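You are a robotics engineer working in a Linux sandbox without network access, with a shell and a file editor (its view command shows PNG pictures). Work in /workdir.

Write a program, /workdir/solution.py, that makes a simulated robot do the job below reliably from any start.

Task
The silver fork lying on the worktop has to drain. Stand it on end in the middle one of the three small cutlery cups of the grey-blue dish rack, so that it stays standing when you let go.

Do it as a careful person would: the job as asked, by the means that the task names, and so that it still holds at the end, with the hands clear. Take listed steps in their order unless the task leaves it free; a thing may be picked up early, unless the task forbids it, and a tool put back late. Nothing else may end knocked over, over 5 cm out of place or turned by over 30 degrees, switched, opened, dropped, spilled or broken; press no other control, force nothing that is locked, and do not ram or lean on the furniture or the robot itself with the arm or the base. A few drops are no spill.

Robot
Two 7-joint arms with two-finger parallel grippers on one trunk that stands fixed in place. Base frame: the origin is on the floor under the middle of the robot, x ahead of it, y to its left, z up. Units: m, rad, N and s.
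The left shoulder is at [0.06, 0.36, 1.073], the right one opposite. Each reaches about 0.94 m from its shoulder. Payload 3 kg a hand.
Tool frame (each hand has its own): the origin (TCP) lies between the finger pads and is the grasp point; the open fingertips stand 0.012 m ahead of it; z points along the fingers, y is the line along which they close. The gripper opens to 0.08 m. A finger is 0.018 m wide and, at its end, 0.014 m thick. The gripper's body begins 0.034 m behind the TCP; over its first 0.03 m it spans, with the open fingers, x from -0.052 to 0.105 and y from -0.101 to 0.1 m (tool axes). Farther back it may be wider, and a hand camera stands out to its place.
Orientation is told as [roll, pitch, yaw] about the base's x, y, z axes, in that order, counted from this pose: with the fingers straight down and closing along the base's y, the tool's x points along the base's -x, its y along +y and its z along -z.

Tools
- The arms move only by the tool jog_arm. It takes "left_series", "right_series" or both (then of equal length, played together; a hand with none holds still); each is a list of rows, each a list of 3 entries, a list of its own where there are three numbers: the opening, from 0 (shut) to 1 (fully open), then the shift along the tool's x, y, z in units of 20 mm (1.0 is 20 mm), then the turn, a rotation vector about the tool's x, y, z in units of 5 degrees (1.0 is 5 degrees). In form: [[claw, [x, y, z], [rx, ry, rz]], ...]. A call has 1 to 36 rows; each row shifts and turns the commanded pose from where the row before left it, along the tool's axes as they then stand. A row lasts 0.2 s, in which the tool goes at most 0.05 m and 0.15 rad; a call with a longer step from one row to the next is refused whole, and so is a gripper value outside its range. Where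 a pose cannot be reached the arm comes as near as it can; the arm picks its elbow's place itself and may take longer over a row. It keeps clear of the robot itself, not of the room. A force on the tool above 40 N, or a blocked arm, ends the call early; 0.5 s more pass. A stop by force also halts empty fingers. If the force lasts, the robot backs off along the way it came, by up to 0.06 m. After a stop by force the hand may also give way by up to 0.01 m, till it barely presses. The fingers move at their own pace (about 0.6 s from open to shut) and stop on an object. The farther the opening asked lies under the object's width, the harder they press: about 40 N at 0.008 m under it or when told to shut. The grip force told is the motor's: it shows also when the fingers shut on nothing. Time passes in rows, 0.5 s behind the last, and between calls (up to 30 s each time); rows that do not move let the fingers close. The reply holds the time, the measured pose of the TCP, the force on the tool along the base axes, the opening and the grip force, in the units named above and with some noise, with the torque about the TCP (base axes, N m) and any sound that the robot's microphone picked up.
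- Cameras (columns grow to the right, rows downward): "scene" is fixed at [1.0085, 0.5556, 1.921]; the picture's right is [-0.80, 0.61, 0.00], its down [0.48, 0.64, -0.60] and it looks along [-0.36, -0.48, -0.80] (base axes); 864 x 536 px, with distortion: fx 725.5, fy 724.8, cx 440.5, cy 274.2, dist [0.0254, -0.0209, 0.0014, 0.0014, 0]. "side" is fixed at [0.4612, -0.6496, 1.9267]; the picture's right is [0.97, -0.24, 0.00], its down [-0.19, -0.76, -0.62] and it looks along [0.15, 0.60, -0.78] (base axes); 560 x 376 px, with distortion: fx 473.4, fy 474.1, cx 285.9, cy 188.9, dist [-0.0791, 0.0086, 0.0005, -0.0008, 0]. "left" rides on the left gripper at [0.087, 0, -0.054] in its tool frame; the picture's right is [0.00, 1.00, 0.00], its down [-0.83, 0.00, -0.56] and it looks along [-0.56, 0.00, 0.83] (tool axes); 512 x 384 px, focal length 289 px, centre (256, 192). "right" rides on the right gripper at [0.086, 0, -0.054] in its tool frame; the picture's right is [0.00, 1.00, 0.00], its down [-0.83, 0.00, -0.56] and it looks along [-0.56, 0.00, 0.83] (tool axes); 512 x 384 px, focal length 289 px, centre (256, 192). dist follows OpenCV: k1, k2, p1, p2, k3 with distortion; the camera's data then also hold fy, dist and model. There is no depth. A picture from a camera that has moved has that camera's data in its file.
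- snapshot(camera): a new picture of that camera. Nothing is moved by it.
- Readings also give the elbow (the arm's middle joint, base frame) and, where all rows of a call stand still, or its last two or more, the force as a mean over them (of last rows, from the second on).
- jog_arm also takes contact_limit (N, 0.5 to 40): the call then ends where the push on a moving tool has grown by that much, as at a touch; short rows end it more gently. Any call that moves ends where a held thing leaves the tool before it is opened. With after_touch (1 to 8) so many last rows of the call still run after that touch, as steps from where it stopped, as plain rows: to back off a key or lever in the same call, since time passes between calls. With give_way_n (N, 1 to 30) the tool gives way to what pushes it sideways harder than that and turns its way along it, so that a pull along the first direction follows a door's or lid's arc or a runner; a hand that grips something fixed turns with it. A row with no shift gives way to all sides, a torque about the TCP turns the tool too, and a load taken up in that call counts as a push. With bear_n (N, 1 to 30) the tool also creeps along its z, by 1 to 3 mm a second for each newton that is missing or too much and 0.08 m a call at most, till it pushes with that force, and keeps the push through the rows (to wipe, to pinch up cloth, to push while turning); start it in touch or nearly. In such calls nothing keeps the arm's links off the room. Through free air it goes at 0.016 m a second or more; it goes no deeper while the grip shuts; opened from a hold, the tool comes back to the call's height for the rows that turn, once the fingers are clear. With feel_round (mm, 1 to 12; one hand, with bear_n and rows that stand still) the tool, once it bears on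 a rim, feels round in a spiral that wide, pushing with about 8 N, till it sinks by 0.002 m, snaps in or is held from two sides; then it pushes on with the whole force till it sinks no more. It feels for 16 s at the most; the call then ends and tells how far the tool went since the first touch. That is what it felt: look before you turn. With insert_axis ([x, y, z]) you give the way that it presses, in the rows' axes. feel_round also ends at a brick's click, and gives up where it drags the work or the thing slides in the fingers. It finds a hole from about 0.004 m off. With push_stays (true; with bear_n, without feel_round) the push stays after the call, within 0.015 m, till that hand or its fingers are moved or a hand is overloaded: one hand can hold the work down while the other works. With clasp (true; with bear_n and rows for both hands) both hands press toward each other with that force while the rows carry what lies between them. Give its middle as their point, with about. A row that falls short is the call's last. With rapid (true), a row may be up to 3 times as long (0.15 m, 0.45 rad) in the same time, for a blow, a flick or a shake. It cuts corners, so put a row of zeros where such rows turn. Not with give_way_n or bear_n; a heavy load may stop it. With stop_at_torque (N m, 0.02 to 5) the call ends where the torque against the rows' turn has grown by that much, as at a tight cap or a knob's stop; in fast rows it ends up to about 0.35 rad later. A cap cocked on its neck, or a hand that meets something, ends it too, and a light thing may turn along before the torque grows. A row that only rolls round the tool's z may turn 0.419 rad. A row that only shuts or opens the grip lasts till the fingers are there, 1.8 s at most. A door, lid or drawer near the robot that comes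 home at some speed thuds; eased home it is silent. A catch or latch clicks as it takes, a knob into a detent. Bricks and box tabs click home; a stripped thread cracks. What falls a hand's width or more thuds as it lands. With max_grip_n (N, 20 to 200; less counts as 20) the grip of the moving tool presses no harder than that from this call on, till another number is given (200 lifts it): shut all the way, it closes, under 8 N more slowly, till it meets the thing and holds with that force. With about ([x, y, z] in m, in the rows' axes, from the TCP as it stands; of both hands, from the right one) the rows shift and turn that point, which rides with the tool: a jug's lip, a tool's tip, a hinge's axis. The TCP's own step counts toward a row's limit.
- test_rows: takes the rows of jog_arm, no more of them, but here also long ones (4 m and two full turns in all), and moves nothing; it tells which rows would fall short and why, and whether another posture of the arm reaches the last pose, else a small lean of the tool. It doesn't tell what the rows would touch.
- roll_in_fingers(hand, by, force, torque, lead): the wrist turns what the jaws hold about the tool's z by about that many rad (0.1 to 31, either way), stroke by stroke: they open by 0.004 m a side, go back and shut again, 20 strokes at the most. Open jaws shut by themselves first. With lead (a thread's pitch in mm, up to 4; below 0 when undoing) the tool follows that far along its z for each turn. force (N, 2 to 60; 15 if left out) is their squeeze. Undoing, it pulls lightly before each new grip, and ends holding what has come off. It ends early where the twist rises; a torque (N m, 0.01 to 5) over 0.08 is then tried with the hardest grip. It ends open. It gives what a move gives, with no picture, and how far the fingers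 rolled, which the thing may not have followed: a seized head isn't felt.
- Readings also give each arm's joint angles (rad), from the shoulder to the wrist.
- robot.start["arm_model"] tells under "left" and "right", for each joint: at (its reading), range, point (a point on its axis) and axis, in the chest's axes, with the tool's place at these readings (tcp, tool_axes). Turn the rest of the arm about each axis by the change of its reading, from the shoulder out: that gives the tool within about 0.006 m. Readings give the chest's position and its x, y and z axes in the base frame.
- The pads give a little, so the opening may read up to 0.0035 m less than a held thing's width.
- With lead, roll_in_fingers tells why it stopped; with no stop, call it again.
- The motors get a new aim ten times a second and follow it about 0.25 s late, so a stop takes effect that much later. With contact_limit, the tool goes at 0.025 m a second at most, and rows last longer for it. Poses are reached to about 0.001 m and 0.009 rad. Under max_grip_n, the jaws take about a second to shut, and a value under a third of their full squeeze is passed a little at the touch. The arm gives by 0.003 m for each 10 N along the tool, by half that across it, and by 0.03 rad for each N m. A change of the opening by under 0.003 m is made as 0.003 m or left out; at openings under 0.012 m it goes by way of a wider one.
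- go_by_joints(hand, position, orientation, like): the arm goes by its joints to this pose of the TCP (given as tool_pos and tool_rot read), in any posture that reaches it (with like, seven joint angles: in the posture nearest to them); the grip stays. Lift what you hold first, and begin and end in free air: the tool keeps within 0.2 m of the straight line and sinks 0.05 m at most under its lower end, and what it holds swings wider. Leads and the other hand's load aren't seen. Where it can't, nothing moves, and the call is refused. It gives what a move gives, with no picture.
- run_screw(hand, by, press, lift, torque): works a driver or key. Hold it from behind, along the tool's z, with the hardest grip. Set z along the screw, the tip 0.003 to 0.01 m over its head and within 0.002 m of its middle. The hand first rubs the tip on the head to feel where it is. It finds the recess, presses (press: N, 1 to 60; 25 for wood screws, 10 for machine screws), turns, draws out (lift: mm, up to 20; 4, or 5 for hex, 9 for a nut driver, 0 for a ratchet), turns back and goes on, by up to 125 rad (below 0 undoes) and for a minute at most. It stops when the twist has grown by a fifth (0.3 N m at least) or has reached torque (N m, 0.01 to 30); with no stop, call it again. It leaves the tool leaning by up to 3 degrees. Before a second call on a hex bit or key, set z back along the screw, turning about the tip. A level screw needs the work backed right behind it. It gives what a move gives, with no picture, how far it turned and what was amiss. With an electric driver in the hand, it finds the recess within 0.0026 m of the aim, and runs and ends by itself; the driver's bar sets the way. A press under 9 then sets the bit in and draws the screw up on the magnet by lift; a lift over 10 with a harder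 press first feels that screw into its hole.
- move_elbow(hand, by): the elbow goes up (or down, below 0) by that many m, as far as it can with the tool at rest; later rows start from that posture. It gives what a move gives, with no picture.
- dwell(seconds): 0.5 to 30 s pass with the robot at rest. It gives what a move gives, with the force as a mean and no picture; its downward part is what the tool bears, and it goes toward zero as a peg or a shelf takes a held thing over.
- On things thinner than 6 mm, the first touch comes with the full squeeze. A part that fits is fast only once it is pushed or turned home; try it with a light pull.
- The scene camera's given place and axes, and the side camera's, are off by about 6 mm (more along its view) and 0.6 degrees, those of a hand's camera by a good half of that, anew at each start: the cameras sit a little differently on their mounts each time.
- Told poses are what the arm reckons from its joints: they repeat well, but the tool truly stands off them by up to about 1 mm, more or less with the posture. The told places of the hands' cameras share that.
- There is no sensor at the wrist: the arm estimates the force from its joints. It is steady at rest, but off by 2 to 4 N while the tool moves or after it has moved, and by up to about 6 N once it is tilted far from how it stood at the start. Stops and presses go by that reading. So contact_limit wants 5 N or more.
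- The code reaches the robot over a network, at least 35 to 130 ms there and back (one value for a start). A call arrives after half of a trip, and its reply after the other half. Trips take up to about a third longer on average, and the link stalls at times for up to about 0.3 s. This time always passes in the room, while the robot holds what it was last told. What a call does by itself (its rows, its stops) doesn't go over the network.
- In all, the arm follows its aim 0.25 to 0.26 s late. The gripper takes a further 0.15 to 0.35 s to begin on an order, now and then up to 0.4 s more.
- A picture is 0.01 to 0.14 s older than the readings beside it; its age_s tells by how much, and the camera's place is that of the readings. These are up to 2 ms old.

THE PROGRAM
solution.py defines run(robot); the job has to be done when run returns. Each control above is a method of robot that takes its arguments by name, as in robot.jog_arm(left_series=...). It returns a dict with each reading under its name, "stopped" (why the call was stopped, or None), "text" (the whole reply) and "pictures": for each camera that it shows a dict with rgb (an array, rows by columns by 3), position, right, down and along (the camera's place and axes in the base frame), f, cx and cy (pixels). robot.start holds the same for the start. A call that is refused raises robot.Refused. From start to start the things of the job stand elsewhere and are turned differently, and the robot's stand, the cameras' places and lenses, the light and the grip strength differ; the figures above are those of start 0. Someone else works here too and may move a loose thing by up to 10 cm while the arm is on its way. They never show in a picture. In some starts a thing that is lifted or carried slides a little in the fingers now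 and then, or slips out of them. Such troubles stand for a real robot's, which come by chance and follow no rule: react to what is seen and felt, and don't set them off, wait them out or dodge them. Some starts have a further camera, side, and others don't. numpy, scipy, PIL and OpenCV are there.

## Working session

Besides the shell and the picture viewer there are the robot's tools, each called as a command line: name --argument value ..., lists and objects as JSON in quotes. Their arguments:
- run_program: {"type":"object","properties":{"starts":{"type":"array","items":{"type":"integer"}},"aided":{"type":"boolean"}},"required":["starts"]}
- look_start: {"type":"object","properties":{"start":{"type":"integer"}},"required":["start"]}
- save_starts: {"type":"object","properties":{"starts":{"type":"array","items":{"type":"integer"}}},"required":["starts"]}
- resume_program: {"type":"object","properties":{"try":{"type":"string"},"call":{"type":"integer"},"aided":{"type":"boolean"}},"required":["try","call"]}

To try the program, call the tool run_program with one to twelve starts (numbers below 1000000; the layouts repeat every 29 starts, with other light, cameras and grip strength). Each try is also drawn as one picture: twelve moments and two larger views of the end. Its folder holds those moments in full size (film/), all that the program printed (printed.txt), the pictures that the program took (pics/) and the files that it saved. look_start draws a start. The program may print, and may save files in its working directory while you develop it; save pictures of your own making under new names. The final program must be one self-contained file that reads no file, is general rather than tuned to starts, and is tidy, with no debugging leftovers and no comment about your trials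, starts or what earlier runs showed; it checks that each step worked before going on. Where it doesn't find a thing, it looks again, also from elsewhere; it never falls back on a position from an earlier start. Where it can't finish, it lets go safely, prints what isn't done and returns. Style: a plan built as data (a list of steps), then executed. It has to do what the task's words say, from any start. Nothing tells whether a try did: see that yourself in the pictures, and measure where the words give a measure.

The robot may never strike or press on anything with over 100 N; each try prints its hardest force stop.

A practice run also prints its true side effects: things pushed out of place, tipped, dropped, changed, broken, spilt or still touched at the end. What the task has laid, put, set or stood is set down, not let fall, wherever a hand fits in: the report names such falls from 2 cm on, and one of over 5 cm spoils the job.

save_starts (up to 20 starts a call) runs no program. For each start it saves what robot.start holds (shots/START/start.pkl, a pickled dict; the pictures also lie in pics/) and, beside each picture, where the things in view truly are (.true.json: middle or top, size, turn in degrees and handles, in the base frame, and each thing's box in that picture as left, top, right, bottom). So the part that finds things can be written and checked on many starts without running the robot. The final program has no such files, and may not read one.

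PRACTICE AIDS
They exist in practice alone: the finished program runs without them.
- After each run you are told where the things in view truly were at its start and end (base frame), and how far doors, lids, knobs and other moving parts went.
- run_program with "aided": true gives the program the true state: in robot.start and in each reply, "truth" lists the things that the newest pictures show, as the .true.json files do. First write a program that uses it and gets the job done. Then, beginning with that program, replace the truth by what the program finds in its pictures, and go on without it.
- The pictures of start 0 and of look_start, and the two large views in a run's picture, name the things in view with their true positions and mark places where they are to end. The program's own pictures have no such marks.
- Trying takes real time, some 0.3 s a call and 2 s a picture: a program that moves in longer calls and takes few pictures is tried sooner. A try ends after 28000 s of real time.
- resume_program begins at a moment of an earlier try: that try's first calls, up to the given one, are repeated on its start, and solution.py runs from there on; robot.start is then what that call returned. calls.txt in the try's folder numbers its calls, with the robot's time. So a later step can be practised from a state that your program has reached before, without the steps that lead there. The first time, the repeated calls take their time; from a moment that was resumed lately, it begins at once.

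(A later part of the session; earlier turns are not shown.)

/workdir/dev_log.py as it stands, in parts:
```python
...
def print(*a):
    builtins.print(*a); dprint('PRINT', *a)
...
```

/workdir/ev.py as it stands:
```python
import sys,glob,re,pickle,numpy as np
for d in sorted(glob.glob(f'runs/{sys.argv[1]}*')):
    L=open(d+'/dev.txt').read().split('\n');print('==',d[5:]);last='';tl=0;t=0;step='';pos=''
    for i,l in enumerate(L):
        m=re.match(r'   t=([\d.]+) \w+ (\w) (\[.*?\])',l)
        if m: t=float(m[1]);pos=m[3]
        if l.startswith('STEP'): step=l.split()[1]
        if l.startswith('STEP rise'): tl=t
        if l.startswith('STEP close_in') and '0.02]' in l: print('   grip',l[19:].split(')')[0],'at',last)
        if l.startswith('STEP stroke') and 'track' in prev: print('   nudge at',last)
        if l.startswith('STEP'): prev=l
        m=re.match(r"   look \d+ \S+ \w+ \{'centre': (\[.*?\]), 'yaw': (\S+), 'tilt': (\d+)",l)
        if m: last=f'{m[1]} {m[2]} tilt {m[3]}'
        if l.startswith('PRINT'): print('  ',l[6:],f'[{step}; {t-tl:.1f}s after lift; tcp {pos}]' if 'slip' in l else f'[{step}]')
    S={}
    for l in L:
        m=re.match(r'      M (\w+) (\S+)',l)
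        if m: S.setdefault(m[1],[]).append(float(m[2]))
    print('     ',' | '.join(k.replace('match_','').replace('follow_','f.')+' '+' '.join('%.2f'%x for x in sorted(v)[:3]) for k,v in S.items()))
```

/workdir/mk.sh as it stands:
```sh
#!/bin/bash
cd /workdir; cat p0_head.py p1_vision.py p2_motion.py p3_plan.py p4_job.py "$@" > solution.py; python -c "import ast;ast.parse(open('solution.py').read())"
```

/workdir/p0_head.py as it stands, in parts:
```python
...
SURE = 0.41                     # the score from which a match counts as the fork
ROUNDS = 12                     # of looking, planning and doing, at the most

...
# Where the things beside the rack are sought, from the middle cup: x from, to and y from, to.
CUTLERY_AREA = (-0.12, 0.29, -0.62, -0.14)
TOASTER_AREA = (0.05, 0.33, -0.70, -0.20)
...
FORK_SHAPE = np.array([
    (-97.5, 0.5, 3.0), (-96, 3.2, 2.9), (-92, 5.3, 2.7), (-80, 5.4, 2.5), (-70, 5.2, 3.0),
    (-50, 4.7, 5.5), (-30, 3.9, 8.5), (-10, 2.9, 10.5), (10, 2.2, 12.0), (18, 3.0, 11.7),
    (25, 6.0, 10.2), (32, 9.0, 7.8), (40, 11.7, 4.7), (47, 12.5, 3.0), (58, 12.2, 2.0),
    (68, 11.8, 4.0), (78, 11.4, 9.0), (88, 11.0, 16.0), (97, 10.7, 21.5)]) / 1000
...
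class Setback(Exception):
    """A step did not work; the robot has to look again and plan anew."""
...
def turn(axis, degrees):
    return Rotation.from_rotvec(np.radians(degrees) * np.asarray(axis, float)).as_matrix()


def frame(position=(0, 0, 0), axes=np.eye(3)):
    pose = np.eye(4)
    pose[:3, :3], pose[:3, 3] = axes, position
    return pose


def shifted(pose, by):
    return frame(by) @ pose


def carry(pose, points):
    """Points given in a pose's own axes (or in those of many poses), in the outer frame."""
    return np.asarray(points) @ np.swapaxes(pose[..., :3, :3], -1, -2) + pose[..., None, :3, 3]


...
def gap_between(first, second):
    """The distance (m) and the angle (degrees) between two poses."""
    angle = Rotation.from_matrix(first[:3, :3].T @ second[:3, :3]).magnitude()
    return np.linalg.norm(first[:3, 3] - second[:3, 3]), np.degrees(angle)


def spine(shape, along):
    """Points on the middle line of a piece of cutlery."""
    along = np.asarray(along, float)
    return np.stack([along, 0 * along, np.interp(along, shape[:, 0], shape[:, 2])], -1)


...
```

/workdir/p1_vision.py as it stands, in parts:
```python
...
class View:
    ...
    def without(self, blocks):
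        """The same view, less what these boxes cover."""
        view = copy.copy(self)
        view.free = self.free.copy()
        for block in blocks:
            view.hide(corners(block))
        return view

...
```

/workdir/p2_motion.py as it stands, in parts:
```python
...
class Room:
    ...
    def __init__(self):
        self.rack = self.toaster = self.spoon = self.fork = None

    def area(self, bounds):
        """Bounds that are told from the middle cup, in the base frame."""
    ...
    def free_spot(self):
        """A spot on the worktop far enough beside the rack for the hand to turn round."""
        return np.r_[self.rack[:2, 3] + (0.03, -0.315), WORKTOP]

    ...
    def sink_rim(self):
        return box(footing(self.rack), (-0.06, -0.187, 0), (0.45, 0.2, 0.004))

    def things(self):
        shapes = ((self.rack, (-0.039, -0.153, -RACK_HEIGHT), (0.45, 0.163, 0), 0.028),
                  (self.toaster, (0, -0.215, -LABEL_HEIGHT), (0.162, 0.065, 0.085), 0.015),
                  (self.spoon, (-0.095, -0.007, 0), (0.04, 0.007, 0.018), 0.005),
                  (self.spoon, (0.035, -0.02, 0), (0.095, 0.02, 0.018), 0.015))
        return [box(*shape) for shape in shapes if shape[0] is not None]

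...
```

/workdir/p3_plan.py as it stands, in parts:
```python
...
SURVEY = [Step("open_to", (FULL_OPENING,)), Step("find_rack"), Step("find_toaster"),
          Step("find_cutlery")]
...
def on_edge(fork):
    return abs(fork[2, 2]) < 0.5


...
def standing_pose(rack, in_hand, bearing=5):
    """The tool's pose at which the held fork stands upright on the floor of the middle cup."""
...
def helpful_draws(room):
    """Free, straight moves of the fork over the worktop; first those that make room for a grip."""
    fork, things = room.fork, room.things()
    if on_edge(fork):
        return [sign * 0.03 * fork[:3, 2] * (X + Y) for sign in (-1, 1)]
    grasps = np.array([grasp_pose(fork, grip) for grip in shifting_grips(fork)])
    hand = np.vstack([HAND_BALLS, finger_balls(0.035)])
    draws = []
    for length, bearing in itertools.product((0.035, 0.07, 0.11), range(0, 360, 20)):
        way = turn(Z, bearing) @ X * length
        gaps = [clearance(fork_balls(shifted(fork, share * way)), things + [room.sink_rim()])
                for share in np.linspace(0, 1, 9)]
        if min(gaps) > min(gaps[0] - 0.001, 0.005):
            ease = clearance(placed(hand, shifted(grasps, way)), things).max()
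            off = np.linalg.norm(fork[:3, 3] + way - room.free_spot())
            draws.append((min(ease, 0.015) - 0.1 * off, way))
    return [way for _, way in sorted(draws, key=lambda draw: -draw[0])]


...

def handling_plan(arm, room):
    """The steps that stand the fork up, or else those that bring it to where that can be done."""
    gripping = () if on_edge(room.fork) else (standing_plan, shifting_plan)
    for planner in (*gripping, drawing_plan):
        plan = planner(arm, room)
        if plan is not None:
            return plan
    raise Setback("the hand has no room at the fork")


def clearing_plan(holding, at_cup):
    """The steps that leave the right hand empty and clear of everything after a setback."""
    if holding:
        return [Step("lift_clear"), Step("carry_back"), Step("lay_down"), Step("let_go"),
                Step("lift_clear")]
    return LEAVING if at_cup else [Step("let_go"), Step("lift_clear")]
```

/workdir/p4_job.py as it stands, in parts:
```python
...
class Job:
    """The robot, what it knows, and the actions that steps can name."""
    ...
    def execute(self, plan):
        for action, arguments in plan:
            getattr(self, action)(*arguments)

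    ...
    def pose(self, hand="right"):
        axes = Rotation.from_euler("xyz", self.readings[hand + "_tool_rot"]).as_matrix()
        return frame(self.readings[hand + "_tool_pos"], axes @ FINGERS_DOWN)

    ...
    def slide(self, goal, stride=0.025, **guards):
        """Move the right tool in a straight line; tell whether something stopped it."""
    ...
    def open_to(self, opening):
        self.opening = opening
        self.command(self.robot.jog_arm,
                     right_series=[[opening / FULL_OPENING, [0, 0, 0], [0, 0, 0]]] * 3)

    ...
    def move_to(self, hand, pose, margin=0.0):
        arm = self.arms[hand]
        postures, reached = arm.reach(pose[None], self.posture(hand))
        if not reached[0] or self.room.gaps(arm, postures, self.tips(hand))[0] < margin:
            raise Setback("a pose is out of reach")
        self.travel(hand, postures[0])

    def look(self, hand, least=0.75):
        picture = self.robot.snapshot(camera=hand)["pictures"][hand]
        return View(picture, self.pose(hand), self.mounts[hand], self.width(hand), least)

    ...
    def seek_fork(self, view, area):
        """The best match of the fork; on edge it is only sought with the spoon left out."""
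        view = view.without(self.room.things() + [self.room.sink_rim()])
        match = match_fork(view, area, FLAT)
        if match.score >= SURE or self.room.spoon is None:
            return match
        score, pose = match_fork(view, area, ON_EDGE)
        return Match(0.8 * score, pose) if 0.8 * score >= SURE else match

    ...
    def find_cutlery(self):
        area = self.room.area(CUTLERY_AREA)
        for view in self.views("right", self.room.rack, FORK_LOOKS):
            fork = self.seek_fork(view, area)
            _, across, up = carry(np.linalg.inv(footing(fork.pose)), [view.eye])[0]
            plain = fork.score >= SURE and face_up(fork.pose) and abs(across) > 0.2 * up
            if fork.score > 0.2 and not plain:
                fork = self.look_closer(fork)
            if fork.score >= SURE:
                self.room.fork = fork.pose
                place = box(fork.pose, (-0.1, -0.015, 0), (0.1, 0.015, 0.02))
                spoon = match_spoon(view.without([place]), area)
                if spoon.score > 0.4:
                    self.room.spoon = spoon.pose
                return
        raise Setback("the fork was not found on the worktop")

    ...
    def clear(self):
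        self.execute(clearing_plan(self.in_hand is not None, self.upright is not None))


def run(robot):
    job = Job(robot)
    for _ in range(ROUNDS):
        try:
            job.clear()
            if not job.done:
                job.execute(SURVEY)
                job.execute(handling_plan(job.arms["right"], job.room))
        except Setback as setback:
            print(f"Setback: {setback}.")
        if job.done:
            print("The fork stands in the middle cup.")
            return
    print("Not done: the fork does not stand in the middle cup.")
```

```bash
cd /workdir && cat > ed.py <<'EOF'
def sub(f,a,b,n=1):
    s=open(f).read(); assert s.count(a)>=1,(f,a); assert n==0 or s.count(a)==n,(f,a,s.count(a)); open(f,'w').write(s.replace(a,b))
def between(f,a,b,new):
    s=open(f).read(); i=s.index(a); j=s.index(b,i) if b else len(s); open(f,'w').write(s[:i]+new+s[j:])
EOF
python - <<'EOF'
from ed import *
sub('p0_head.py','CUTLERY_AREA = (-0.12,','CUTLERY_AREA = (-0.09,')
sub('p4_job.py','view.without(self.room.things() + [self.room.sink_rim()])','view.without(self.room.things())')
sub('p3_plan.py','''        return [sign * 0.03 * fork[:3, 2] * (X + Y) for sign in (-1, 1)]''','''        return [-0.03 * fork[:3, 2] * (X + Y)]''')
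sub('p3_plan.py','''    """Free, straight moves of the fork over the worktop; first those that make room for a grip."""''','''    """Free moves of the fork over the worktop, first those that make room for a grip.

    A fork that lies on edge is tipped onto its back instead.
    """''')
between('p3_plan.py','def handling_plan','def clearing_plan','''def handling_plan(arm, room):
    """The steps that stand the fork up, or else those that bring it to where that can be done.

    Another kind of plan comes first where two tries have left the fork as it lay.
    """
    planners = (drawing_plan,) if on_edge(room.fork) else (standing_plan, shifting_plan, drawing_plan)
    tries = sum(gap_between(pose, room.fork)[0] < 0.015 for pose in room.sightings[:-1])
    for planner in np.roll(planners, tries // 2):
        plan = planner(arm, room)
        if plan is not None:
            return plan
    raise Setback("the hand has no room at the fork")


''')
sub('p2_motion.py','''self.spoon = self.fork = None
''','''self.spoon = self.fork = None
        self.sightings = []         # the fork's pose at each survey
''')
sub('p4_job.py','''                self.room.fork = fork.pose
''','''                self.room.fork = fork.pose
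                self.room.sightings.append(fork.pose)
''')
between('p4_job.py','def run(robot)',None,'''def run(robot):
    job = Job(robot)
    for remaining in range(ROUNDS, -1, -1):
        try:
            job.clear()
            if remaining and not job.done:
                job.execute(SURVEY)
                job.execute(handling_plan(job.arms["right"], job.room))
        except Setback as setback:
            print(f"Setback: {setback}.")
        if job.done:
            print("The fork stands in the middle cup.")
            return
    print("Not done: the fork does not stand in the middle cup.")
''')
EOF
cat > dev_flip.py <<'EOF'

_cc = Job.carry_to_cup
_N = [0]
def _cc2(self):
    _N[0] += 1
    if _N[0] > 1: return _cc(self)
    S = standing_pose(self.room.rack, self.in_hand)
    S = frame(axes=turn(Y, -22)) @ S
    tip = carry(S @ self.in_hand, spine(FORK_SHAPE, [0.097]))[0]
    S = shifted(S, self.room.free_spot() + (0.09, 0, 0.004) - tip)
    self.move_to('right', shifted(S, 0.03 * Z)); self.slide(S, 0.005)
    self.in_hand = None; self.open_to(0.06); self.slide(self.pose() @ frame(-0.05 * Z))
    raise Setback('flipped on purpose')
Job.carry_to_cup = _cc2
ROUNDS = 5
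EOF
./mk.sh dev_log.py dev_flip.py
```

```text
(no output)
```

run_program --starts '[0,7,12]' --aided true

```text
start 0: the program ran to its end; ended at 173 s after 90 calls; force stops 0; side effects: none; picture: runs/017_start0/film.png
truly, at the start (base frame, m): fork middle [0.714, -0.128, 0.911], turned 91.0 degrees; second cutlery cup top [0.748, 0.176, 0.903], turned -90.0 degrees; spoon middle [0.77, -0.3, 0.909], turned 0.0 degrees; waste knob middle [0.749, 0.501, 0.91], turned to 70.0 degrees (shut 0.0, open 70.0)
truly, at the end (base frame, m): fork middle [0.803, -0.167, 0.911], turned 121.0 degrees; spoon middle [0.77, -0.3, 0.909], turned 0.0 degrees; waste knob middle [0.749, 0.501, 0.91], turned to 70.0 degrees (shut 0.0, open 70.0); toaster middle [0.982, -0.345, 0.993], turned -90.0 degrees; dish rack middle [0.954, 0.181, 0.943], turned -90.0 degrees; toaster lever middle [0.982, -0.397, 1.011], slid to -0.0 (shut 0.0, open 0.056)
truly, parts that move: waste knob turns from 0 (shut) to 70 (open) degrees: 70 at the start, 70 to 70 on the way, 70 at the end; toaster lever slides from 0 (shut) to 56 (open) mm: -0 at the start, -0 to -0 on the way, -0 at the end; browning dial turns from 0 (shut) to 240 (open) degrees: 60 at the start, 60 to 60 on the way, 60 at the end; right pan cupboard door turns from 0 (shut) to 88 (open) degrees: 0 at the start, 0 to 0 on the way, 0 at the end
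Setback: the fork is no longer where it lay.
Setback: the fork slipped out of the fingers.
Setback: the fork slipped out of the fingers.
Setback: the fork slipped out of the fingers.
Not done: the fork does not stand in the middle cup.

start 7: the program ran to its end; ended at 201 s after 110 calls; force stops 0; side effects: none; picture: runs/017_start7/film.png
truly, at the start (base frame, m): fork middle [0.8, -0.073, 0.911], turned 41.0 degrees; second cutlery cup top [0.698, 0.176, 0.903], turned -90.0 degrees; spoon middle [0.72, -0.3, 0.909], turned 0.0 degrees; waste knob middle [0.699, 0.501, 0.91], turned to 70.0 degrees (shut 0.0, open 70.0); toaster middle [0.932, -0.345, 0.993], turned -90.0 degrees; toaster lever middle [0.932, -0.397, 1.011], slid to -0.0 (shut 0.0, open 0.056)
truly, at the end (base frame, m): fork middle [0.722, 0.181, 0.994], turned 4.0 degrees; dish rack middle [0.904, 0.181, 0.943], turned -90.0 degrees; waste knob middle [0.699, 0.501, 0.91], turned to 70.0 degrees (shut 0.0, open 70.0)
truly, parts that move: waste knob turns from 0 (shut) to 70 (open) degrees: 70 at the start, 70 to 70 on the way, 70 at the end; toaster lever slides from 0 (shut) to 56 (open) mm: -0 at the start, -0 to -0 on the way, -0 at the end; right pan cupboard door turns from 0 (shut) to 88 (open) degrees: 0 at the start, 0 to 0 on the way, 0 at the end
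Setback: the fork slipped out of the fingers.
Setback: the fork slipped out of the fingers.
The fork stands in the middle cup.

start 12: the program ran to its end; ended at 177 s after 95 calls; force stops 0; side effects: none; picture: runs/017_start12/film.png
truly, at the start (base frame, m): fork middle [0.744, -0.168, 0.911], turned 25.0 degrees; spoon middle [0.72, -0.3, 0.909], turned 0.0 degrees; waste knob middle [0.699, 0.501, 0.91], turned to 70.0 degrees (shut 0.0, open 70.0); dish rack middle [0.904, 0.181, 0.943], turned -90.0 degrees; toaster middle [0.932, -0.345, 0.993], turned -90.0 degrees
truly, at the end (base frame, m): fork middle [0.723, 0.182, 0.994], turned 7.0 degrees; dish rack middle [0.904, 0.181, 0.943], turned -90.0 degrees
truly, parts that move: waste knob turns from 0 (shut) to 70 (open) degrees: 70 at the start, 70 to 70 on the way, 70 at the end; right pan cupboard door turns from 0 (shut) to 88 (open) degrees: 0 at the start, 0 to 0 on the way, 0 at the end
Setback: flipped on purpose.
The fork stands in the middle cup.
```

```bash
cd /workdir && python ev.py 017
```

```text
== 017_start0
   grip (along=-0.03, facing=1, tilt=30 at [0.714, -0.128, 0.911] 91.0 tilt 0
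   Setback: the fork is no longer where it lay. [close_in]
   grip (along=-0.03, facing=1, tilt=30 at [0.78, -0.17, 0.911] 87.0 tilt 0
   Setback: the fork slipped out of the fingers. [carry_to_cup; 5.6s after lift; tcp [0.7721, -0.1899, 1.0134]]
   grip (along=-0.02, facing=1, tilt=15 at [0.782, -0.187, 0.911] 129.0 tilt 0
   grip (along=-0.03, facing=1, tilt=30 at [0.769, -0.121, 0.911] 110.0 tilt 0
   Setback: the fork slipped out of the fingers. [rise; 1.2s after lift; tcp [0.7789, -0.1503, 0.9504]]
   grip (along=-0.03, facing=1, tilt=30 at [0.77, -0.123, 0.911] 109.0 tilt 0
   Setback: the fork slipped out of the fingers. [carry_to_cup; 4.6s after lift; tcp [0.7526, -0.0879, 1.0712]]
   Not done: the fork does not stand in the middle cup. [lift_clear]
      rack 0.84 | toaster 0.86 | fork 0.46 0.49 0.52 | spoon 0.53 0.53 0.55 | f.lying 0.29 0.78 0.80 | f.rack 0.67 0.68 0.68 | f.held 0.87 0.88 0.90
== 017_start12
   grip (along=-0.03, facing=1, tilt=30 at [0.744, -0.168, 0.911] 25.0 tilt 0
   Setback: flipped on purpose. [carry_to_cup]
   grip (along=0.055, facing=1, tilt=15 at [0.752, -0.074, 0.902] -39.0 tilt 175
   grip (along=0.055, facing=-1, tilt=30 at [0.717, -0.122, 0.902] -99.0 tilt 175
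   The fork stands in the middle cup. [check_standing]
      rack 0.73 | toaster 0.88 | fork 0.48 0.52 0.56 | spoon 0.61 0.61 0.61 | f.lying 0.75 0.79 0.79 | f.held 0.78 0.85 0.90 | f.rack 0.56 0.56 0.56 | standing 0.54
== 017_start7
   grip (along=-0.03, facing=1, tilt=30 at [0.8, -0.073, 0.911] 41.0 tilt 0
   Setback: the fork slipped out of the fingers. [carry_to_cup; 4.9s after lift; tcp [0.7457, -0.1012, 1.1023]]
   grip (along=-0.02, facing=1, tilt=15 at [0.725, -0.205, 0.911] 56.0 tilt 0
   grip (along=-0.03, facing=1, tilt=30 at [0.719, -0.123, 0.911] 96.0 tilt 0
   Setback: the fork slipped out of the fingers. [carry_to_cup; 4.5s after lift; tcp [0.686, -0.0908, 1.1136]]
   grip (along=0.055, facing=-1, tilt=30 at [0.756, -0.198, 0.902] 140.0 tilt 175
   The fork stands in the middle cup. [check_standing]
      rack 0.81 | toaster 0.86 | fork 0.46 0.54 0.55 | spoon 0.54 0.55 0.57 | f.lying 0.78 0.79 0.80 | f.held 0.78 0.85 0.86 | f.rack 0.65 0.67 0.67 | standing 0.48
```

```bash
cd /workdir && cat > sl.py <<'EOF'
import glob,re,sys
for d in sorted(glob.glob('runs/0*/dev.txt')):
    if int(d[5:8])<int(sys.argv[1]): continue
    out=[];t=0;cur=None;step=''
    for l in open(d):
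        m=re.match(r'   t=([\d.]+) .* w ([\d.]+)',l)
        if m:
            t=float(m[1])
            if cur: cur['w'].append(round(float(m[2])*1e3,1))
        if l.startswith('STEP'): step=l.split()[1]
        if l.startswith('STEP take_hold'): cur=dict(g=re.findall(r'=(-?[\d.]+)',l),w=[],t=None)
        if l.startswith('STEP rise') and cur: cur['t']=t
        if cur and ('slipped' in l or l.startswith(('STEP let_go','STEP withdraw'))):
            if cur['t']: out.append('%s %s %.0fs w%s'%(','.join(cur['g'][:3]),'SLIP@'+step if 'slipped' in l else 'ok',t-cur['t'],cur['w'][:9] if 'slipped' in l else cur['w'][0]))
            cur=None
    print(d[5:-8],' | '.join(out))
EOF
python sl.py 0 | cut -c1-330
```

```text
009_start32 -0.087,1,30 ok 6s w10.7 | -0.03,1,30 ok 18s w8.3
009_start34 -0.02,1,15 ok 6s w7.8 | -0.02,-1,15 ok 4s w7.8 | -0.03,1,30 ok 17s w8.1
009_start37 0.08,1,15 ok 7s w23.5 | -0.03,1,30 ok 17s w8.3
009_start38 -0.02,1,15 ok 6s w8.0 | -0.03,1,30 SLIP@carry_to_cup 3s w[8.2, 8.2, 0.0] | -0.03,1,23 ok 18s w8.4
009_start40 -0.02,-1,15 ok 5s w7.8 | -0.03,1,30 ok 19s w8.4
009_start45 -0.02,1,0 ok 5s w7.7 | -0.03,1,30 ok 17s w7.9
009_start49 -0.02,-1,15 SLIP@travel 3s w[7.8, 7.8, 0.0] | 0.08,1,15 ok 7s w23.3 | -0.03,1,30 ok 17s w8.1
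009_start55 -0.03,1,16 ok 21s w8.3
012_start0 -0.03,1,30 SLIP@lower_into_cup 17s w[8.2, 8.2, 8.2, 8.2, 8.2, 8.2, 8.2, 8.2, 8.2]
012_start15 
012_start27 0.08,1,15 ok 6s w23.4 | -0.03,1,30 SLIP@carry_to_cup 5s w[8.3, 8.3, 0.0] | -0.03,1,16 ok 24s w8.3 | -0.03,1,16 SLIP@carry_back 20s w[8.5, 8.5, 8.5, 7.9, 7.9, 7.9, 7.9, 7.9, 7.9] | -0.03,1,30 ok 21s w8.3
012_start7 -0.03,1,30 ok 27s w8.2
013_start1 -0.03,1,30 ok 20s w8.2
013_start10 -0.03,1,30 SLIP@carry_to_cup 4s w[8.0, 9.1, 0.0] | -0.03,1,25 ok 22s w8.0
013_start12 -0.03,1,30 ok 26s w8.1
013_start14 -0.03,1,25 ok 24s w8.3
013_start15 0.08,-1,30 SLIP@rise 1s w[23.5, 0.0] | 0.08,-1,30 ok 7s w23.5 | -0.03,1,25 ok 21s w8.2
013_start16 
013_start17 -0.03,1,30 ok 24s w8.2
013_start19 -0.02,-1,15 ok 9s w7.8 | -0.03,1,30 ok 21s w8.2
013_start24 -0.02,1,0 ok 6s w8.2 | -0.03,1,30 ok 20s w8.5
013_start3 -0.087,1,30 ok 8s w10.4 | -0.03,1,30 ok 24s w8.3
013_start5 -0.02,1,15 ok 7s w7.8 | -0.03,1,30 ok 23s w8.3
013_start6 -0.03,1,30 ok 24s w8.3
014_start19 
014_start3 
014_start6 
015_start16 -0.02,1,-15 ok 8s w7.7 | -0.03,1,30 SLIP@rise 1s w[8.1, 0.0] | -0.03,1,30 SLIP@carry_to_cup 5s w[8.1, 8.1, 0.0] | -0.03,1,30 ok 22s w8.1
016_start16 
017_start0 -0.03,1,30 SLIP@carry_to_cup 6s w[8.2, 8.2, 8.2, 0.0] | -0.02,1,15 ok 8s w7.6 | -0.03,1,30 SLIP@rise 1s w[8.2, 0.0] | -0.03,1,30 SLIP@carry_to_cup 5s w[8.2, 8.2, 0.0]
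017_start12 -0.03,1,30 ok 15s w8.1 | 0.055,1,15 ok 8s w23.6 | 0.055,-1,30 ok 21s w23.9
017_start7 -0.03,1,30 SLIP@carry_to_cup 5s w[8.2, 8.2, 0.0] | -0.02,1,15 ok 9s w7.5 | -0.03,1,30 SLIP@carry_to_cup 4s w[8.2, 8.2, 0.0] | 0.055,-1,30 ok 23s w23.8
```

```bash
cd /workdir && sed -i 's/^ROUNDS = 12 /ROUNDS = 24 /' p0_head.py && cat > dev_cycle.py <<'EOF'

def _again(self):
    raise Setback('again')
Job.aim_at_cup = _again
_fc = Job.find_cutlery
def _fc2(self):
    try: _fc(self)
    except Setback:
        self.robot.snapshot(camera='scene'); self.look('left'); self.done = True; print('LOST'); raise
Job.find_cutlery = _fc2
ROUNDS = 10
EOF
./mk.sh dev_log.py dev_cycle.py
```

```text
(no output)
```

run_program --starts '[0,7,10,16,27,38]' --aided true

```text
start 0: the program ran to its end; ended at 425 s after 247 calls; force stops 1, the hardest at 40 N; side effects: none; picture: runs/018_start0/film.png
truly, at the start (base frame, m): fork middle [0.714, -0.128, 0.911], turned 91.0 degrees; second cutlery cup top [0.748, 0.176, 0.903], turned -90.0 degrees; spoon middle [0.77, -0.3, 0.909], turned 0.0 degrees; waste knob middle [0.749, 0.501, 0.91], turned to 70.0 degrees (shut 0.0, open 70.0)
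truly, at the end (base frame, m): fork middle [0.769, -0.121, 0.911], turned 93.0 degrees; spoon middle [0.77, -0.3, 0.909], turned 0.0 degrees; toaster middle [0.982, -0.345, 0.993], turned -90.0 degrees; waste knob middle [0.749, 0.501, 0.91], turned to 70.0 degrees (shut 0.0, open 70.0); toaster lever middle [0.982, -0.397, 1.011], slid to -0.0 (shut 0.0, open 0.056); dish rack middle [0.954, 0.181, 0.943], turned -90.0 degrees; browning dial middle [0.982, -0.489, 0.945], turned to 60.0 degrees (shut 0.0, open 240.0)
truly, parts that move: waste knob turns from 0 (shut) to 70 (open) degrees: 70 at the start, 70 to 70 on the way, 70 at the end; toaster lever slides from 0 (shut) to 56 (open) mm: -0 at the start, -0 to -0 on the way, -0 at the end; browning dial turns from 0 (shut) to 240 (open) degrees: 60 at the start, 60 to 60 on the way, 60 at the end; right pan cupboard door turns from 0 (shut) to 88 (open) degrees: 0 at the start, 0 to 0 on the way, 0 at the end
Setback: again.
Setback: again.
Setback: again.
Setback: the fork slipped out of the fingers.
Setback: again.
Setback: again.
Setback: the fork slipped out of the fingers.
Not done: the fork does not stand in the middle cup.

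start 7: the program ran to its end; ended at 528 s after 267 calls; force stops 1, the hardest at 40 N; side effects: none; picture: runs/018_start7/film.png
truly, at the start (base frame, m): fork middle [0.8, -0.073, 0.911], turned 41.0 degrees; second cutlery cup top [0.698, 0.176, 0.903], turned -90.0 degrees; spoon middle [0.72, -0.3, 0.909], turned 0.0 degrees; waste knob middle [0.699, 0.501, 0.91], turned to 70.0 degrees (shut 0.0, open 70.0); toaster middle [0.932, -0.345, 0.993], turned -90.0 degrees; toaster lever middle [0.932, -0.397, 1.011], slid to -0.0 (shut 0.0, open 0.056)
truly, at the end (base frame, m): fork middle [0.751, -0.137, 0.911], turned 39.0 degrees; spoon middle [0.72, -0.3, 0.909], turned 0.0 degrees; toaster middle [0.932, -0.345, 0.993], turned -90.0 degrees; toaster lever middle [0.932, -0.397, 1.011], slid to -0.0 (shut 0.0, open 0.056); waste knob middle [0.699, 0.501, 0.91], turned to 70.0 degrees (shut 0.0, open 70.0); dish rack middle [0.904, 0.181, 0.943], turned -90.0 degrees
truly, parts that move: waste knob turns from 0 (shut) to 70 (open) degrees: 70 at the start, 70 to 70 on the way, 70 at the end; toaster lever slides from 0 (shut) to 56 (open) mm: -0 at the start, -0 to -0 on the way, -0 at the end; right pan cupboard door turns from 0 (shut) to 88 (open) degrees: 0 at the start, 0 to 0 on the way, 0 at the end
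Setback: again.
Setback: the fork slipped out of the fingers.
Setback: again.
Setback: again.
Setback: the fork slipped out of the fingers.
Setback: again.
Not done: the fork does not stand in the middle cup.

start 10: the program ran to its end; ended at 429 s after 228 calls; force stops 0; side effects: none; picture: runs/018_start10/film.png
truly, at the start (base frame, m): fork middle [0.649, -0.073, 0.911], turned -81.0 degrees; second cutlery cup top [0.648, 0.226, 0.903], turned -90.0 degrees; spoon middle [0.67, -0.25, 0.909], turned 0.0 degrees; toaster middle [0.882, -0.295, 0.993], turned -90.0 degrees; toaster lever middle [0.882, -0.347, 1.011], slid to -0.0 (shut 0.0, open 0.056); waste knob middle [0.649, 0.551, 0.91], turned to 70.0 degrees (shut 0.0, open 70.0); dish rack middle [0.854, 0.231, 0.943], turned -90.0 degrees; browning dial middle [0.882, -0.439, 0.945], turned to 60.0 degrees (shut 0.0, open 240.0)
truly, at the end (base frame, m): fork middle [0.708, 0.004, 0.912], turned -101.0 degrees; spoon middle [0.67, -0.25, 0.909], turned 0.0 degrees; dish rack middle [0.854, 0.231, 0.943], turned -90.0 degrees; waste knob middle [0.649, 0.551, 0.91], turned to 70.0 degrees (shut 0.0, open 70.0); toaster middle [0.882, -0.295, 0.993], turned -90.0 degrees; toaster lever middle [0.882, -0.347, 1.011], slid to -0.0 (shut 0.0, open 0.056)
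truly, parts that move: toaster lever slides from 0 (shut) to 56 (open) mm: -0 at the start, -0 to -0 on the way, -0 at the end; waste knob turns from 0 (shut) to 70 (open) degrees: 70 at the start, 70 to 70 on the way, 70 at the end; browning dial turns from 0 (shut) to 240 (open) degrees: 60 at the start, 60 to 60 on the way, 60 at the end; right pan cupboard door turns from 0 (shut) to 88 (open) degrees: 0 at the start, 0 to 0 on the way, 0 at the end
Setback: the fork is no longer where it lay.
Setback: again.
Setback: the fork slipped out of the fingers.
Setback: again.
Setback: again.
Setback: the fork slipped out of the fingers.
Setback: the fork slipped out of the fingers.
Setback: the fork slipped out of the fingers.
Not done: the fork does not stand in the middle cup.

start 16: the program ran to its end; ended at 390 s after 209 calls; force stops 0; side effects: none; picture: runs/018_start16/film.png
truly, at the start (base frame, m): fork middle [0.783, -0.085, 0.911], turned -107.0 degrees; second cutlery cup top [0.698, 0.226, 0.903], turned -90.0 degrees; spoon middle [0.72, -0.25, 0.909], turned 0.0 degrees
truly, at the end (base frame, m): fork middle [0.736, -0.078, 0.911], turned -90.0 degrees; spoon middle [0.72, -0.25, 0.909], turned 0.0 degrees; toaster middle [0.932, -0.295, 0.993], turned -90.0 degrees; dish rack middle [0.904, 0.232, 0.943], turned -90.0 degrees; toaster lever middle [0.932, -0.346, 1.011], slid to -0.0 (shut 0.0, open 0.056)
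truly, parts that move: waste knob turns from 0 (shut) to 70 (open) degrees: 70 at the start, 70 to 70 on the way, 70 at the end; toaster lever slides from 0 (shut) to 56 (open) mm: -0 at the start, -0 to -0 on the way, -0 at the end
Setback: the fork slipped out of the fingers.
Setback: the fork is no longer where it lay.
Setback: the fork slipped out of the fingers.
Setback: again.
Setback: the fork slipped out of the fingers.
Setback: the fork slipped out of the fingers.
Setback: again.
Not done: the fork does not stand in the middle cup.

start 27: the program ran to its end; ended at 418 s after 231 calls; force stops 0; side effects: none; picture: runs/018_start27/film.png
truly, at the start (base frame, m): fork middle [0.741, -0.17, 0.911], turned 71.0 degrees; second cutlery cup top [0.648, 0.176, 0.903], turned -90.0 degrees; spoon middle [0.67, -0.3, 0.909], turned 0.0 degrees; toaster middle [0.882, -0.345, 0.993], turned -90.0 degrees; waste knob middle [0.649, 0.501, 0.91], turned to 70.0 degrees (shut 0.0, open 70.0); dish rack middle [0.854, 0.181, 0.943], turned -90.0 degrees
truly, at the end (base frame, m): fork middle [0.669, -0.125, 0.911], turned 84.0 degrees; second cutlery cup top [0.648, 0.176, 0.903], turned -90.0 degrees; spoon middle [0.67, -0.3, 0.909], turned 0.0 degrees; toaster middle [0.882, -0.345, 0.993], turned -90.0 degrees; waste knob middle [0.649, 0.501, 0.91], turned to 70.0 degrees (shut 0.0, open 70.0); dish rack middle [0.854, 0.181, 0.943], turned -90.0 degrees
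truly, parts that move: waste knob turns from 0 (shut) to 70 (open) degrees: 70 at the start, 70 to 70 on the way, 70 at the end; right pan cupboard door turns from 0 (shut) to 88 (open) degrees: 0 at the start, 0 to 0 on the way, 0 at the end
Setback: the fork is no longer where it lay.
Setback: again.
Setback: again.
Setback: again.
Setback: the fork slipped out of the fingers.
Setback: again.
Setback: again.
Not done: the fork does not stand in the middle cup.

start 38: the program ran to its end; ended at 317 s after 164 calls; force stops 0; side effects: none; picture: runs/018_start38/film.png
truly, at the start (base frame, m): fork middle [0.727, -0.259, 0.911], turned -159.0 degrees; second cutlery cup top [0.698, 0.126, 0.903], turned -90.0 degrees; spoon middle [0.72, -0.35, 0.909], turned 0.0 degrees; waste knob middle [0.699, 0.451, 0.91], turned to 70.0 degrees (shut 0.0, open 70.0); dish rack middle [0.904, 0.131, 0.943], turned -90.0 degrees
truly, at the end (base frame, m): fork middle [0.736, -0.188, 0.911], turned -124.0 degrees; spoon middle [0.72, -0.35, 0.909], turned 0.0 degrees; toaster middle [0.932, -0.395, 0.993], turned -90.0 degrees; dish rack middle [0.904, 0.131, 0.943], turned -90.0 degrees; waste knob middle [0.699, 0.451, 0.91], turned to 70.0 degrees (shut 0.0, open 70.0); toaster lever middle [0.932, -0.447, 1.011], slid to -0.0 (shut 0.0, open 0.056)
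truly, parts that move: waste knob turns from 0 (shut) to 70 (open) degrees: 70 at the start, 70 to 70 on the way, 70 at the end; toaster lever slides from 0 (shut) to 56 (open) mm: -0 at the start, -0 to -0 on the way, -0 at the end; right pan cupboard door turns from 0 (shut) to 88 (open) degrees: 0 at the start, 0 to 0 on the way, 0 at the end
Setback: again.
Setback: the fork slipped out of the fingers.
Setback: the fork slipped out of the fingers.
Setback: the fork slipped out of the fingers.
Setback: the fork slipped out of the fingers.
Setback: the fork slipped out of the fingers.
Not done: the fork does not stand in the middle cup.
```

```bash
cd /workdir && python ev.py 018 | grep -v "again" | cut -c1-150; python sl.py 18 | sed 's/w\[[^]]*\]//g'
```

```text
== 018_start0
   grip (along=-0.03, facing=1, tilt=30 at [0.714, -0.128, 0.911] 91.0 tilt 0
   grip (along=-0.03, facing=1, tilt=30 at [0.714, -0.135, 0.911] 91.0 tilt 0
   grip (along=-0.03, facing=1, tilt=25 at [0.758, -0.184, 0.911] 89.0 tilt 0
   grip (along=-0.02, facing=1, tilt=15 at [0.758, -0.188, 0.911] 89.0 tilt 0
   Setback: the fork slipped out of the fingers. [travel; 4.3s after lift; tcp [0.7684, -0.1425, 0.9488]]
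   grip (along=-0.03, facing=1, tilt=30 at [0.768, -0.132, 0.911] 91.0 tilt 0
   grip (along=-0.03, facing=1, tilt=30 at [0.769, -0.14, 0.911] 92.0 tilt 0
   grip (along=-0.02, facing=1, tilt=15 at [0.792, -0.124, 0.911] 94.0 tilt 0
   Setback: the fork slipped out of the fingers. [rise; 1.0s after lift; tcp [0.7925, -0.1448, 0.9499]]
   grip (along=-0.02, facing=1, tilt=15 at [0.792, -0.128, 0.911] 94.0 tilt 0
   Not done: the fork does not stand in the middle cup. [lift_clear]
      rack 0.84 | toaster 0.86 | fork 0.45 0.46 0.47 | spoon 0.53 0.53 0.53 | f.lying 0.79 0.79 0.80 | f.held 0.88 0.88 0.89 | f.rack 0.67 0.67 0.67
== 018_start10
   grip (along=-0.03, facing=1, tilt=30 at [0.649, -0.073, 0.911] -81.0 tilt 0
   Setback: the fork is no longer where it lay. [close_in]
   grip (along=-0.03, facing=1, tilt=30 at [0.582, -0.124, 0.911] -88.0 tilt 0
   grip (along=-0.03, facing=1, tilt=30 at [0.581, -0.119, 0.911] -88.0 tilt 0
   Setback: the fork slipped out of the fingers. [carry_to_cup; 4.8s after lift; tcp [0.5852, -0.0389, 1.0055]]
   grip (along=-0.03, facing=1, tilt=25 at [0.592, -0.049, 0.911] -98.0 tilt 0
   grip (along=-0.03, facing=1, tilt=25 at [0.593, -0.046, 0.911] -98.0 tilt 1
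   grip (along=-0.03, facing=1, tilt=30 at [0.666, -0.101, 0.911] -102.0 tilt 0
   Setback: the fork slipped out of the fingers. [rise; 1.3s after lift; tcp [0.6702, -0.07, 0.9508]]
   grip (along=-0.03, facing=1, tilt=30 at [0.666, -0.097, 0.911] -102.0 tilt 0
   Setback: the fork slipped out of the fingers. [rise; 1.2s after lift; tcp [0.6709, -0.0654, 0.951]]
   grip (along=-0.03, facing=1, tilt=30 at [0.691, -0.084, 0.911] -106.0 tilt 0
   Setback: the fork slipped out of the fingers. [carry_to_cup; 4.5s after lift; tcp [0.6774, -0.008, 1.0297]]
   Not done: the fork does not stand in the middle cup. [lift_clear]
      rack 0.77 | toaster 0.86 | fork 0.58 0.58 0.58 | spoon 0.57 0.58 0.58 | f.lying 0.01 0.82 0.83 | f.rack 0.64 0.64 0.65 | f.held 0.87 0.88 0.88
== 018_start16
   grip (along=-0.02, facing=-1, tilt=15 at [0.783, -0.085, 0.911] -107.0 tilt 0
   Setback: the fork slipped out of the fingers. [rise; 1.2s after lift; tcp [0.7885, -0.0645, 0.9494]]
   grip (along=-0.02, facing=-1, tilt=15 at [0.783, -0.084, 0.911] -107.0 tilt 0
   grip (along=-0.03, facing=1, tilt=30 at [0.716, -0.105, 0.911] -87.0 tilt 0
   Setback: the fork is no longer where it lay. [close_in]
   grip (along=-0.03, facing=1, tilt=30 at [0.78, -0.118, 0.911] -84.0 tilt 0
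   Setback: the fork slipped out of the fingers. [rise; 1.2s after lift; tcp [0.7765, -0.0884, 0.9503]]
   grip (along=-0.03, facing=1, tilt=30 at [0.779, -0.113, 0.911] -81.0 tilt 0
   grip (along=-0.03, facing=1, tilt=30 at [0.723, -0.091, 0.911] -76.0 tilt 0
   Setback: the fork slipped out of the fingers. [carry_to_cup; 4.3s after lift; tcp [0.7029, -0.0231, 1.0164]]
   grip (along=-0.02, facing=1, tilt=0 at [0.717, -0.032, 0.912] -83.0 tilt 1
   Setback: the fork slipped out of the fingers. [travel; 4.0s after lift; tcp [0.7141, -0.0837, 0.9475]]
   grip (along=-0.03, facing=1, tilt=30 at [0.736, -0.078, 0.911] -90.0 tilt 0
   Not done: the fork does not stand in the middle cup. [lift_clear]
      rack 0.84 | toaster 0.89 | fork 0.61 0.61 0.61 | spoon 0.62 0.63 0.63 | f.lying 0.01 0.80 0.82 | f.rack 0.68 0.68 0.68 | f.held 0.85 0.89 0.91
== 018_start27
   grip (along=0.08, facing=1, tilt=15 at [0.741, -0.17, 0.911] 71.0 tilt 0
   Setback: the fork is no longer where it lay. [close_in]
   grip (along=-0.03, facing=1, tilt=30 at [0.663, -0.162, 0.911] 85.0 tilt 0
   grip (along=-0.03, facing=1, tilt=30 at [0.663, -0.164, 0.911] 85.0 tilt 0
   grip (along=-0.03, facing=1, tilt=30 at [0.68, -0.14, 0.911] 85.0 tilt 0
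   grip (along=-0.03, facing=1, tilt=30 at [0.679, -0.14, 0.911] 84.0 tilt 0
   Setback: the fork slipped out of the fingers. [rise; 1.1s after lift; tcp [0.6758, -0.1716, 0.9507]]
   grip (along=-0.03, facing=1, tilt=30 at [0.697, -0.111, 0.911] 84.0 tilt 0
   grip (along=-0.03, facing=1, tilt=25 at [0.696, -0.115, 0.911] 84.0 tilt 0
   grip (along=-0.02, facing=1, tilt=15 at [0.695, -0.127, 0.911] 84.0 tilt 0
   Not done: the fork does not stand in the middle cup. [lift_clear]
      rack 0.64 | toaster 0.84 | fork 0.42 0.49 0.50 | spoon 0.56 0.56 0.56 | f.lying 0.01 0.81 0.81 | f.rack 0.52 0.53 0.53 | f.held 0.86 0.87 0.87
== 018_start38
   grip (along=-0.02, facing=1, tilt=15 at [0.727, -0.259, 0.911] -159.0 tilt 0
   grip (along=-0.03, facing=1, tilt=30 at [0.717, -0.199, 0.911] -118.0 tilt 0
   Setback: the fork slipped out of the fingers. [carry_back; 18.1s after lift; tcp [0.7308, -0.1713, 0.9532]]
   grip (along=-0.03, facing=1, tilt=30 at [0.721, -0.191, 0.911] -120.0 tilt 0
   Setback: the fork slipped out of the fingers. [rise; 1.1s after lift; tcp [0.7369, -0.1661, 0.9509]]
   grip (along=-0.03, facing=1, tilt=30 at [0.726, -0.185, 0.911] -119.0 tilt 0
   Setback: the fork slipped out of the fingers. [rise; 1.3s after lift; tcp [0.7404, -0.1594, 0.9505]]
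   grip (along=-0.03, facing=1, tilt=30 at [0.732, -0.213, 0.911] -119.0 tilt 0
   Setback: the fork slipped out of the fingers. [carry_to_cup; 4.4s after lift; tcp [0.7381, -0.1583, 0.9986]]
   grip (along=-0.02, facing=1, tilt=15 at [0.742, -0.184, 0.911] -123.0 tilt 0
   Setback: the fork slipped out of the fingers. [travel; 4.0s after lift; tcp [0.741, -0.1766, 0.9488]]
   Not done: the fork does not stand in the middle cup. [lift_clear]
      rack 0.77 | toaster 0.84 | fork 0.51 0.52 0.54 | spoon 0.51 0.52 0.53 | f.lying 0.79 0.79 0.79 | f.held 0.85 0.87 0.88 | f.rack 0.64 0.64 0.64
== 018_start7
   grip (along=-0.03, facing=1, tilt=30 at [0.8, -0.073, 0.911] 41.0 tilt 0
   Setback: the fork slipped out of the fingers. [carry_back; 26.1s after lift; tcp [0.7591, -0.0545, 1.0019]]
   grip (along=-0.03, facing=1, tilt=30 at [0.735, -0.097, 0.911] 34.0 tilt 0
   grip (along=-0.03, facing=1, tilt=30 at [0.73, -0.1, 0.911] 33.0 tilt 0
   grip (along=-0.03, facing=1, tilt=30 at [0.728, -0.13, 0.911] 38.0 tilt 0
   Setback: the fork slipped out of the fingers. [carry_to_cup; 4.5s after lift; tcp [0.7022, -0.1261, 0.9786]]
   grip (along=-0.03, facing=1, tilt=30 at [0.726, -0.135, 0.911] 38.0 tilt 0
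   Not done: the fork does not stand in the middle cup. [lift_clear]
      rack 0.81 | toaster 0.85 | fork 0.38 0.42 0.47 | spoon 0.53 0.54 0.54 | f.lying 0.77 0.78 0.79 | f.held 0.82 0.83 0.84 | f.rack 0.67 0.67 0.67
018_start0 -0.03,1,30 ok 17s w8.2 | -0.03,1,30 ok 17s w8.2 | -0.03,1,25 ok 17s w8.2 | -0.02,1,15 SLIP@travel 4s  | -0.03,1,30 ok 18s w8.2 | -0.03,1,30 ok 16s w8.2 | -0.02,1,15 SLIP@rise 1s  | -0.02,1,15 ok 6s w7.6
018_start10 -0.03,1,30 ok 21s w8.0 | -0.03,1,30 SLIP@carry_to_cup 5s  | -0.03,1,25 ok 21s w8.4 | -0.03,1,25 ok 22s w8.0 | -0.03,1,30 SLIP@rise 1s  | -0.03,1,30 SLIP@rise 1s  | -0.03,1,30 SLIP@carry_to_cup 4s 
018_start16 -0.02,-1,15 SLIP@rise 1s  | -0.02,-1,15 ok 7s w7.7 | -0.03,1,30 SLIP@rise 1s  | -0.03,1,30 ok 21s w8.1 | -0.03,1,30 SLIP@carry_to_cup 4s  | -0.02,1,0 SLIP@travel 4s  | -0.03,1,30 ok 21s w8.1
018_start27 -0.03,1,30 ok 18s w8.3 | -0.03,1,30 ok 18s w8.3 | -0.03,1,30 ok 18s w8.3 | -0.03,1,30 SLIP@rise 1s  | -0.03,1,30 ok 18s w8.3 | -0.03,1,25 ok 19s w8.3 | -0.02,1,15 ok 6s w7.7
018_start38 -0.02,1,15 ok 9s w7.6 | -0.03,1,30 SLIP@carry_back 18s  | -0.03,1,30 SLIP@rise 1s  | -0.03,1,30 SLIP@rise 1s  | -0.03,1,30 SLIP@carry_to_cup 4s  | -0.02,1,15 SLIP@travel 4s 
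018_start7 -0.03,1,30 SLIP@carry_back 26s  | -0.03,1,30 ok 30s w8.2 | -0.03,1,30 ok 30s w8.2 | -0.03,1,30 SLIP@carry_to_cup 4s  | -0.03,1,30 ok 30s w8.2
```

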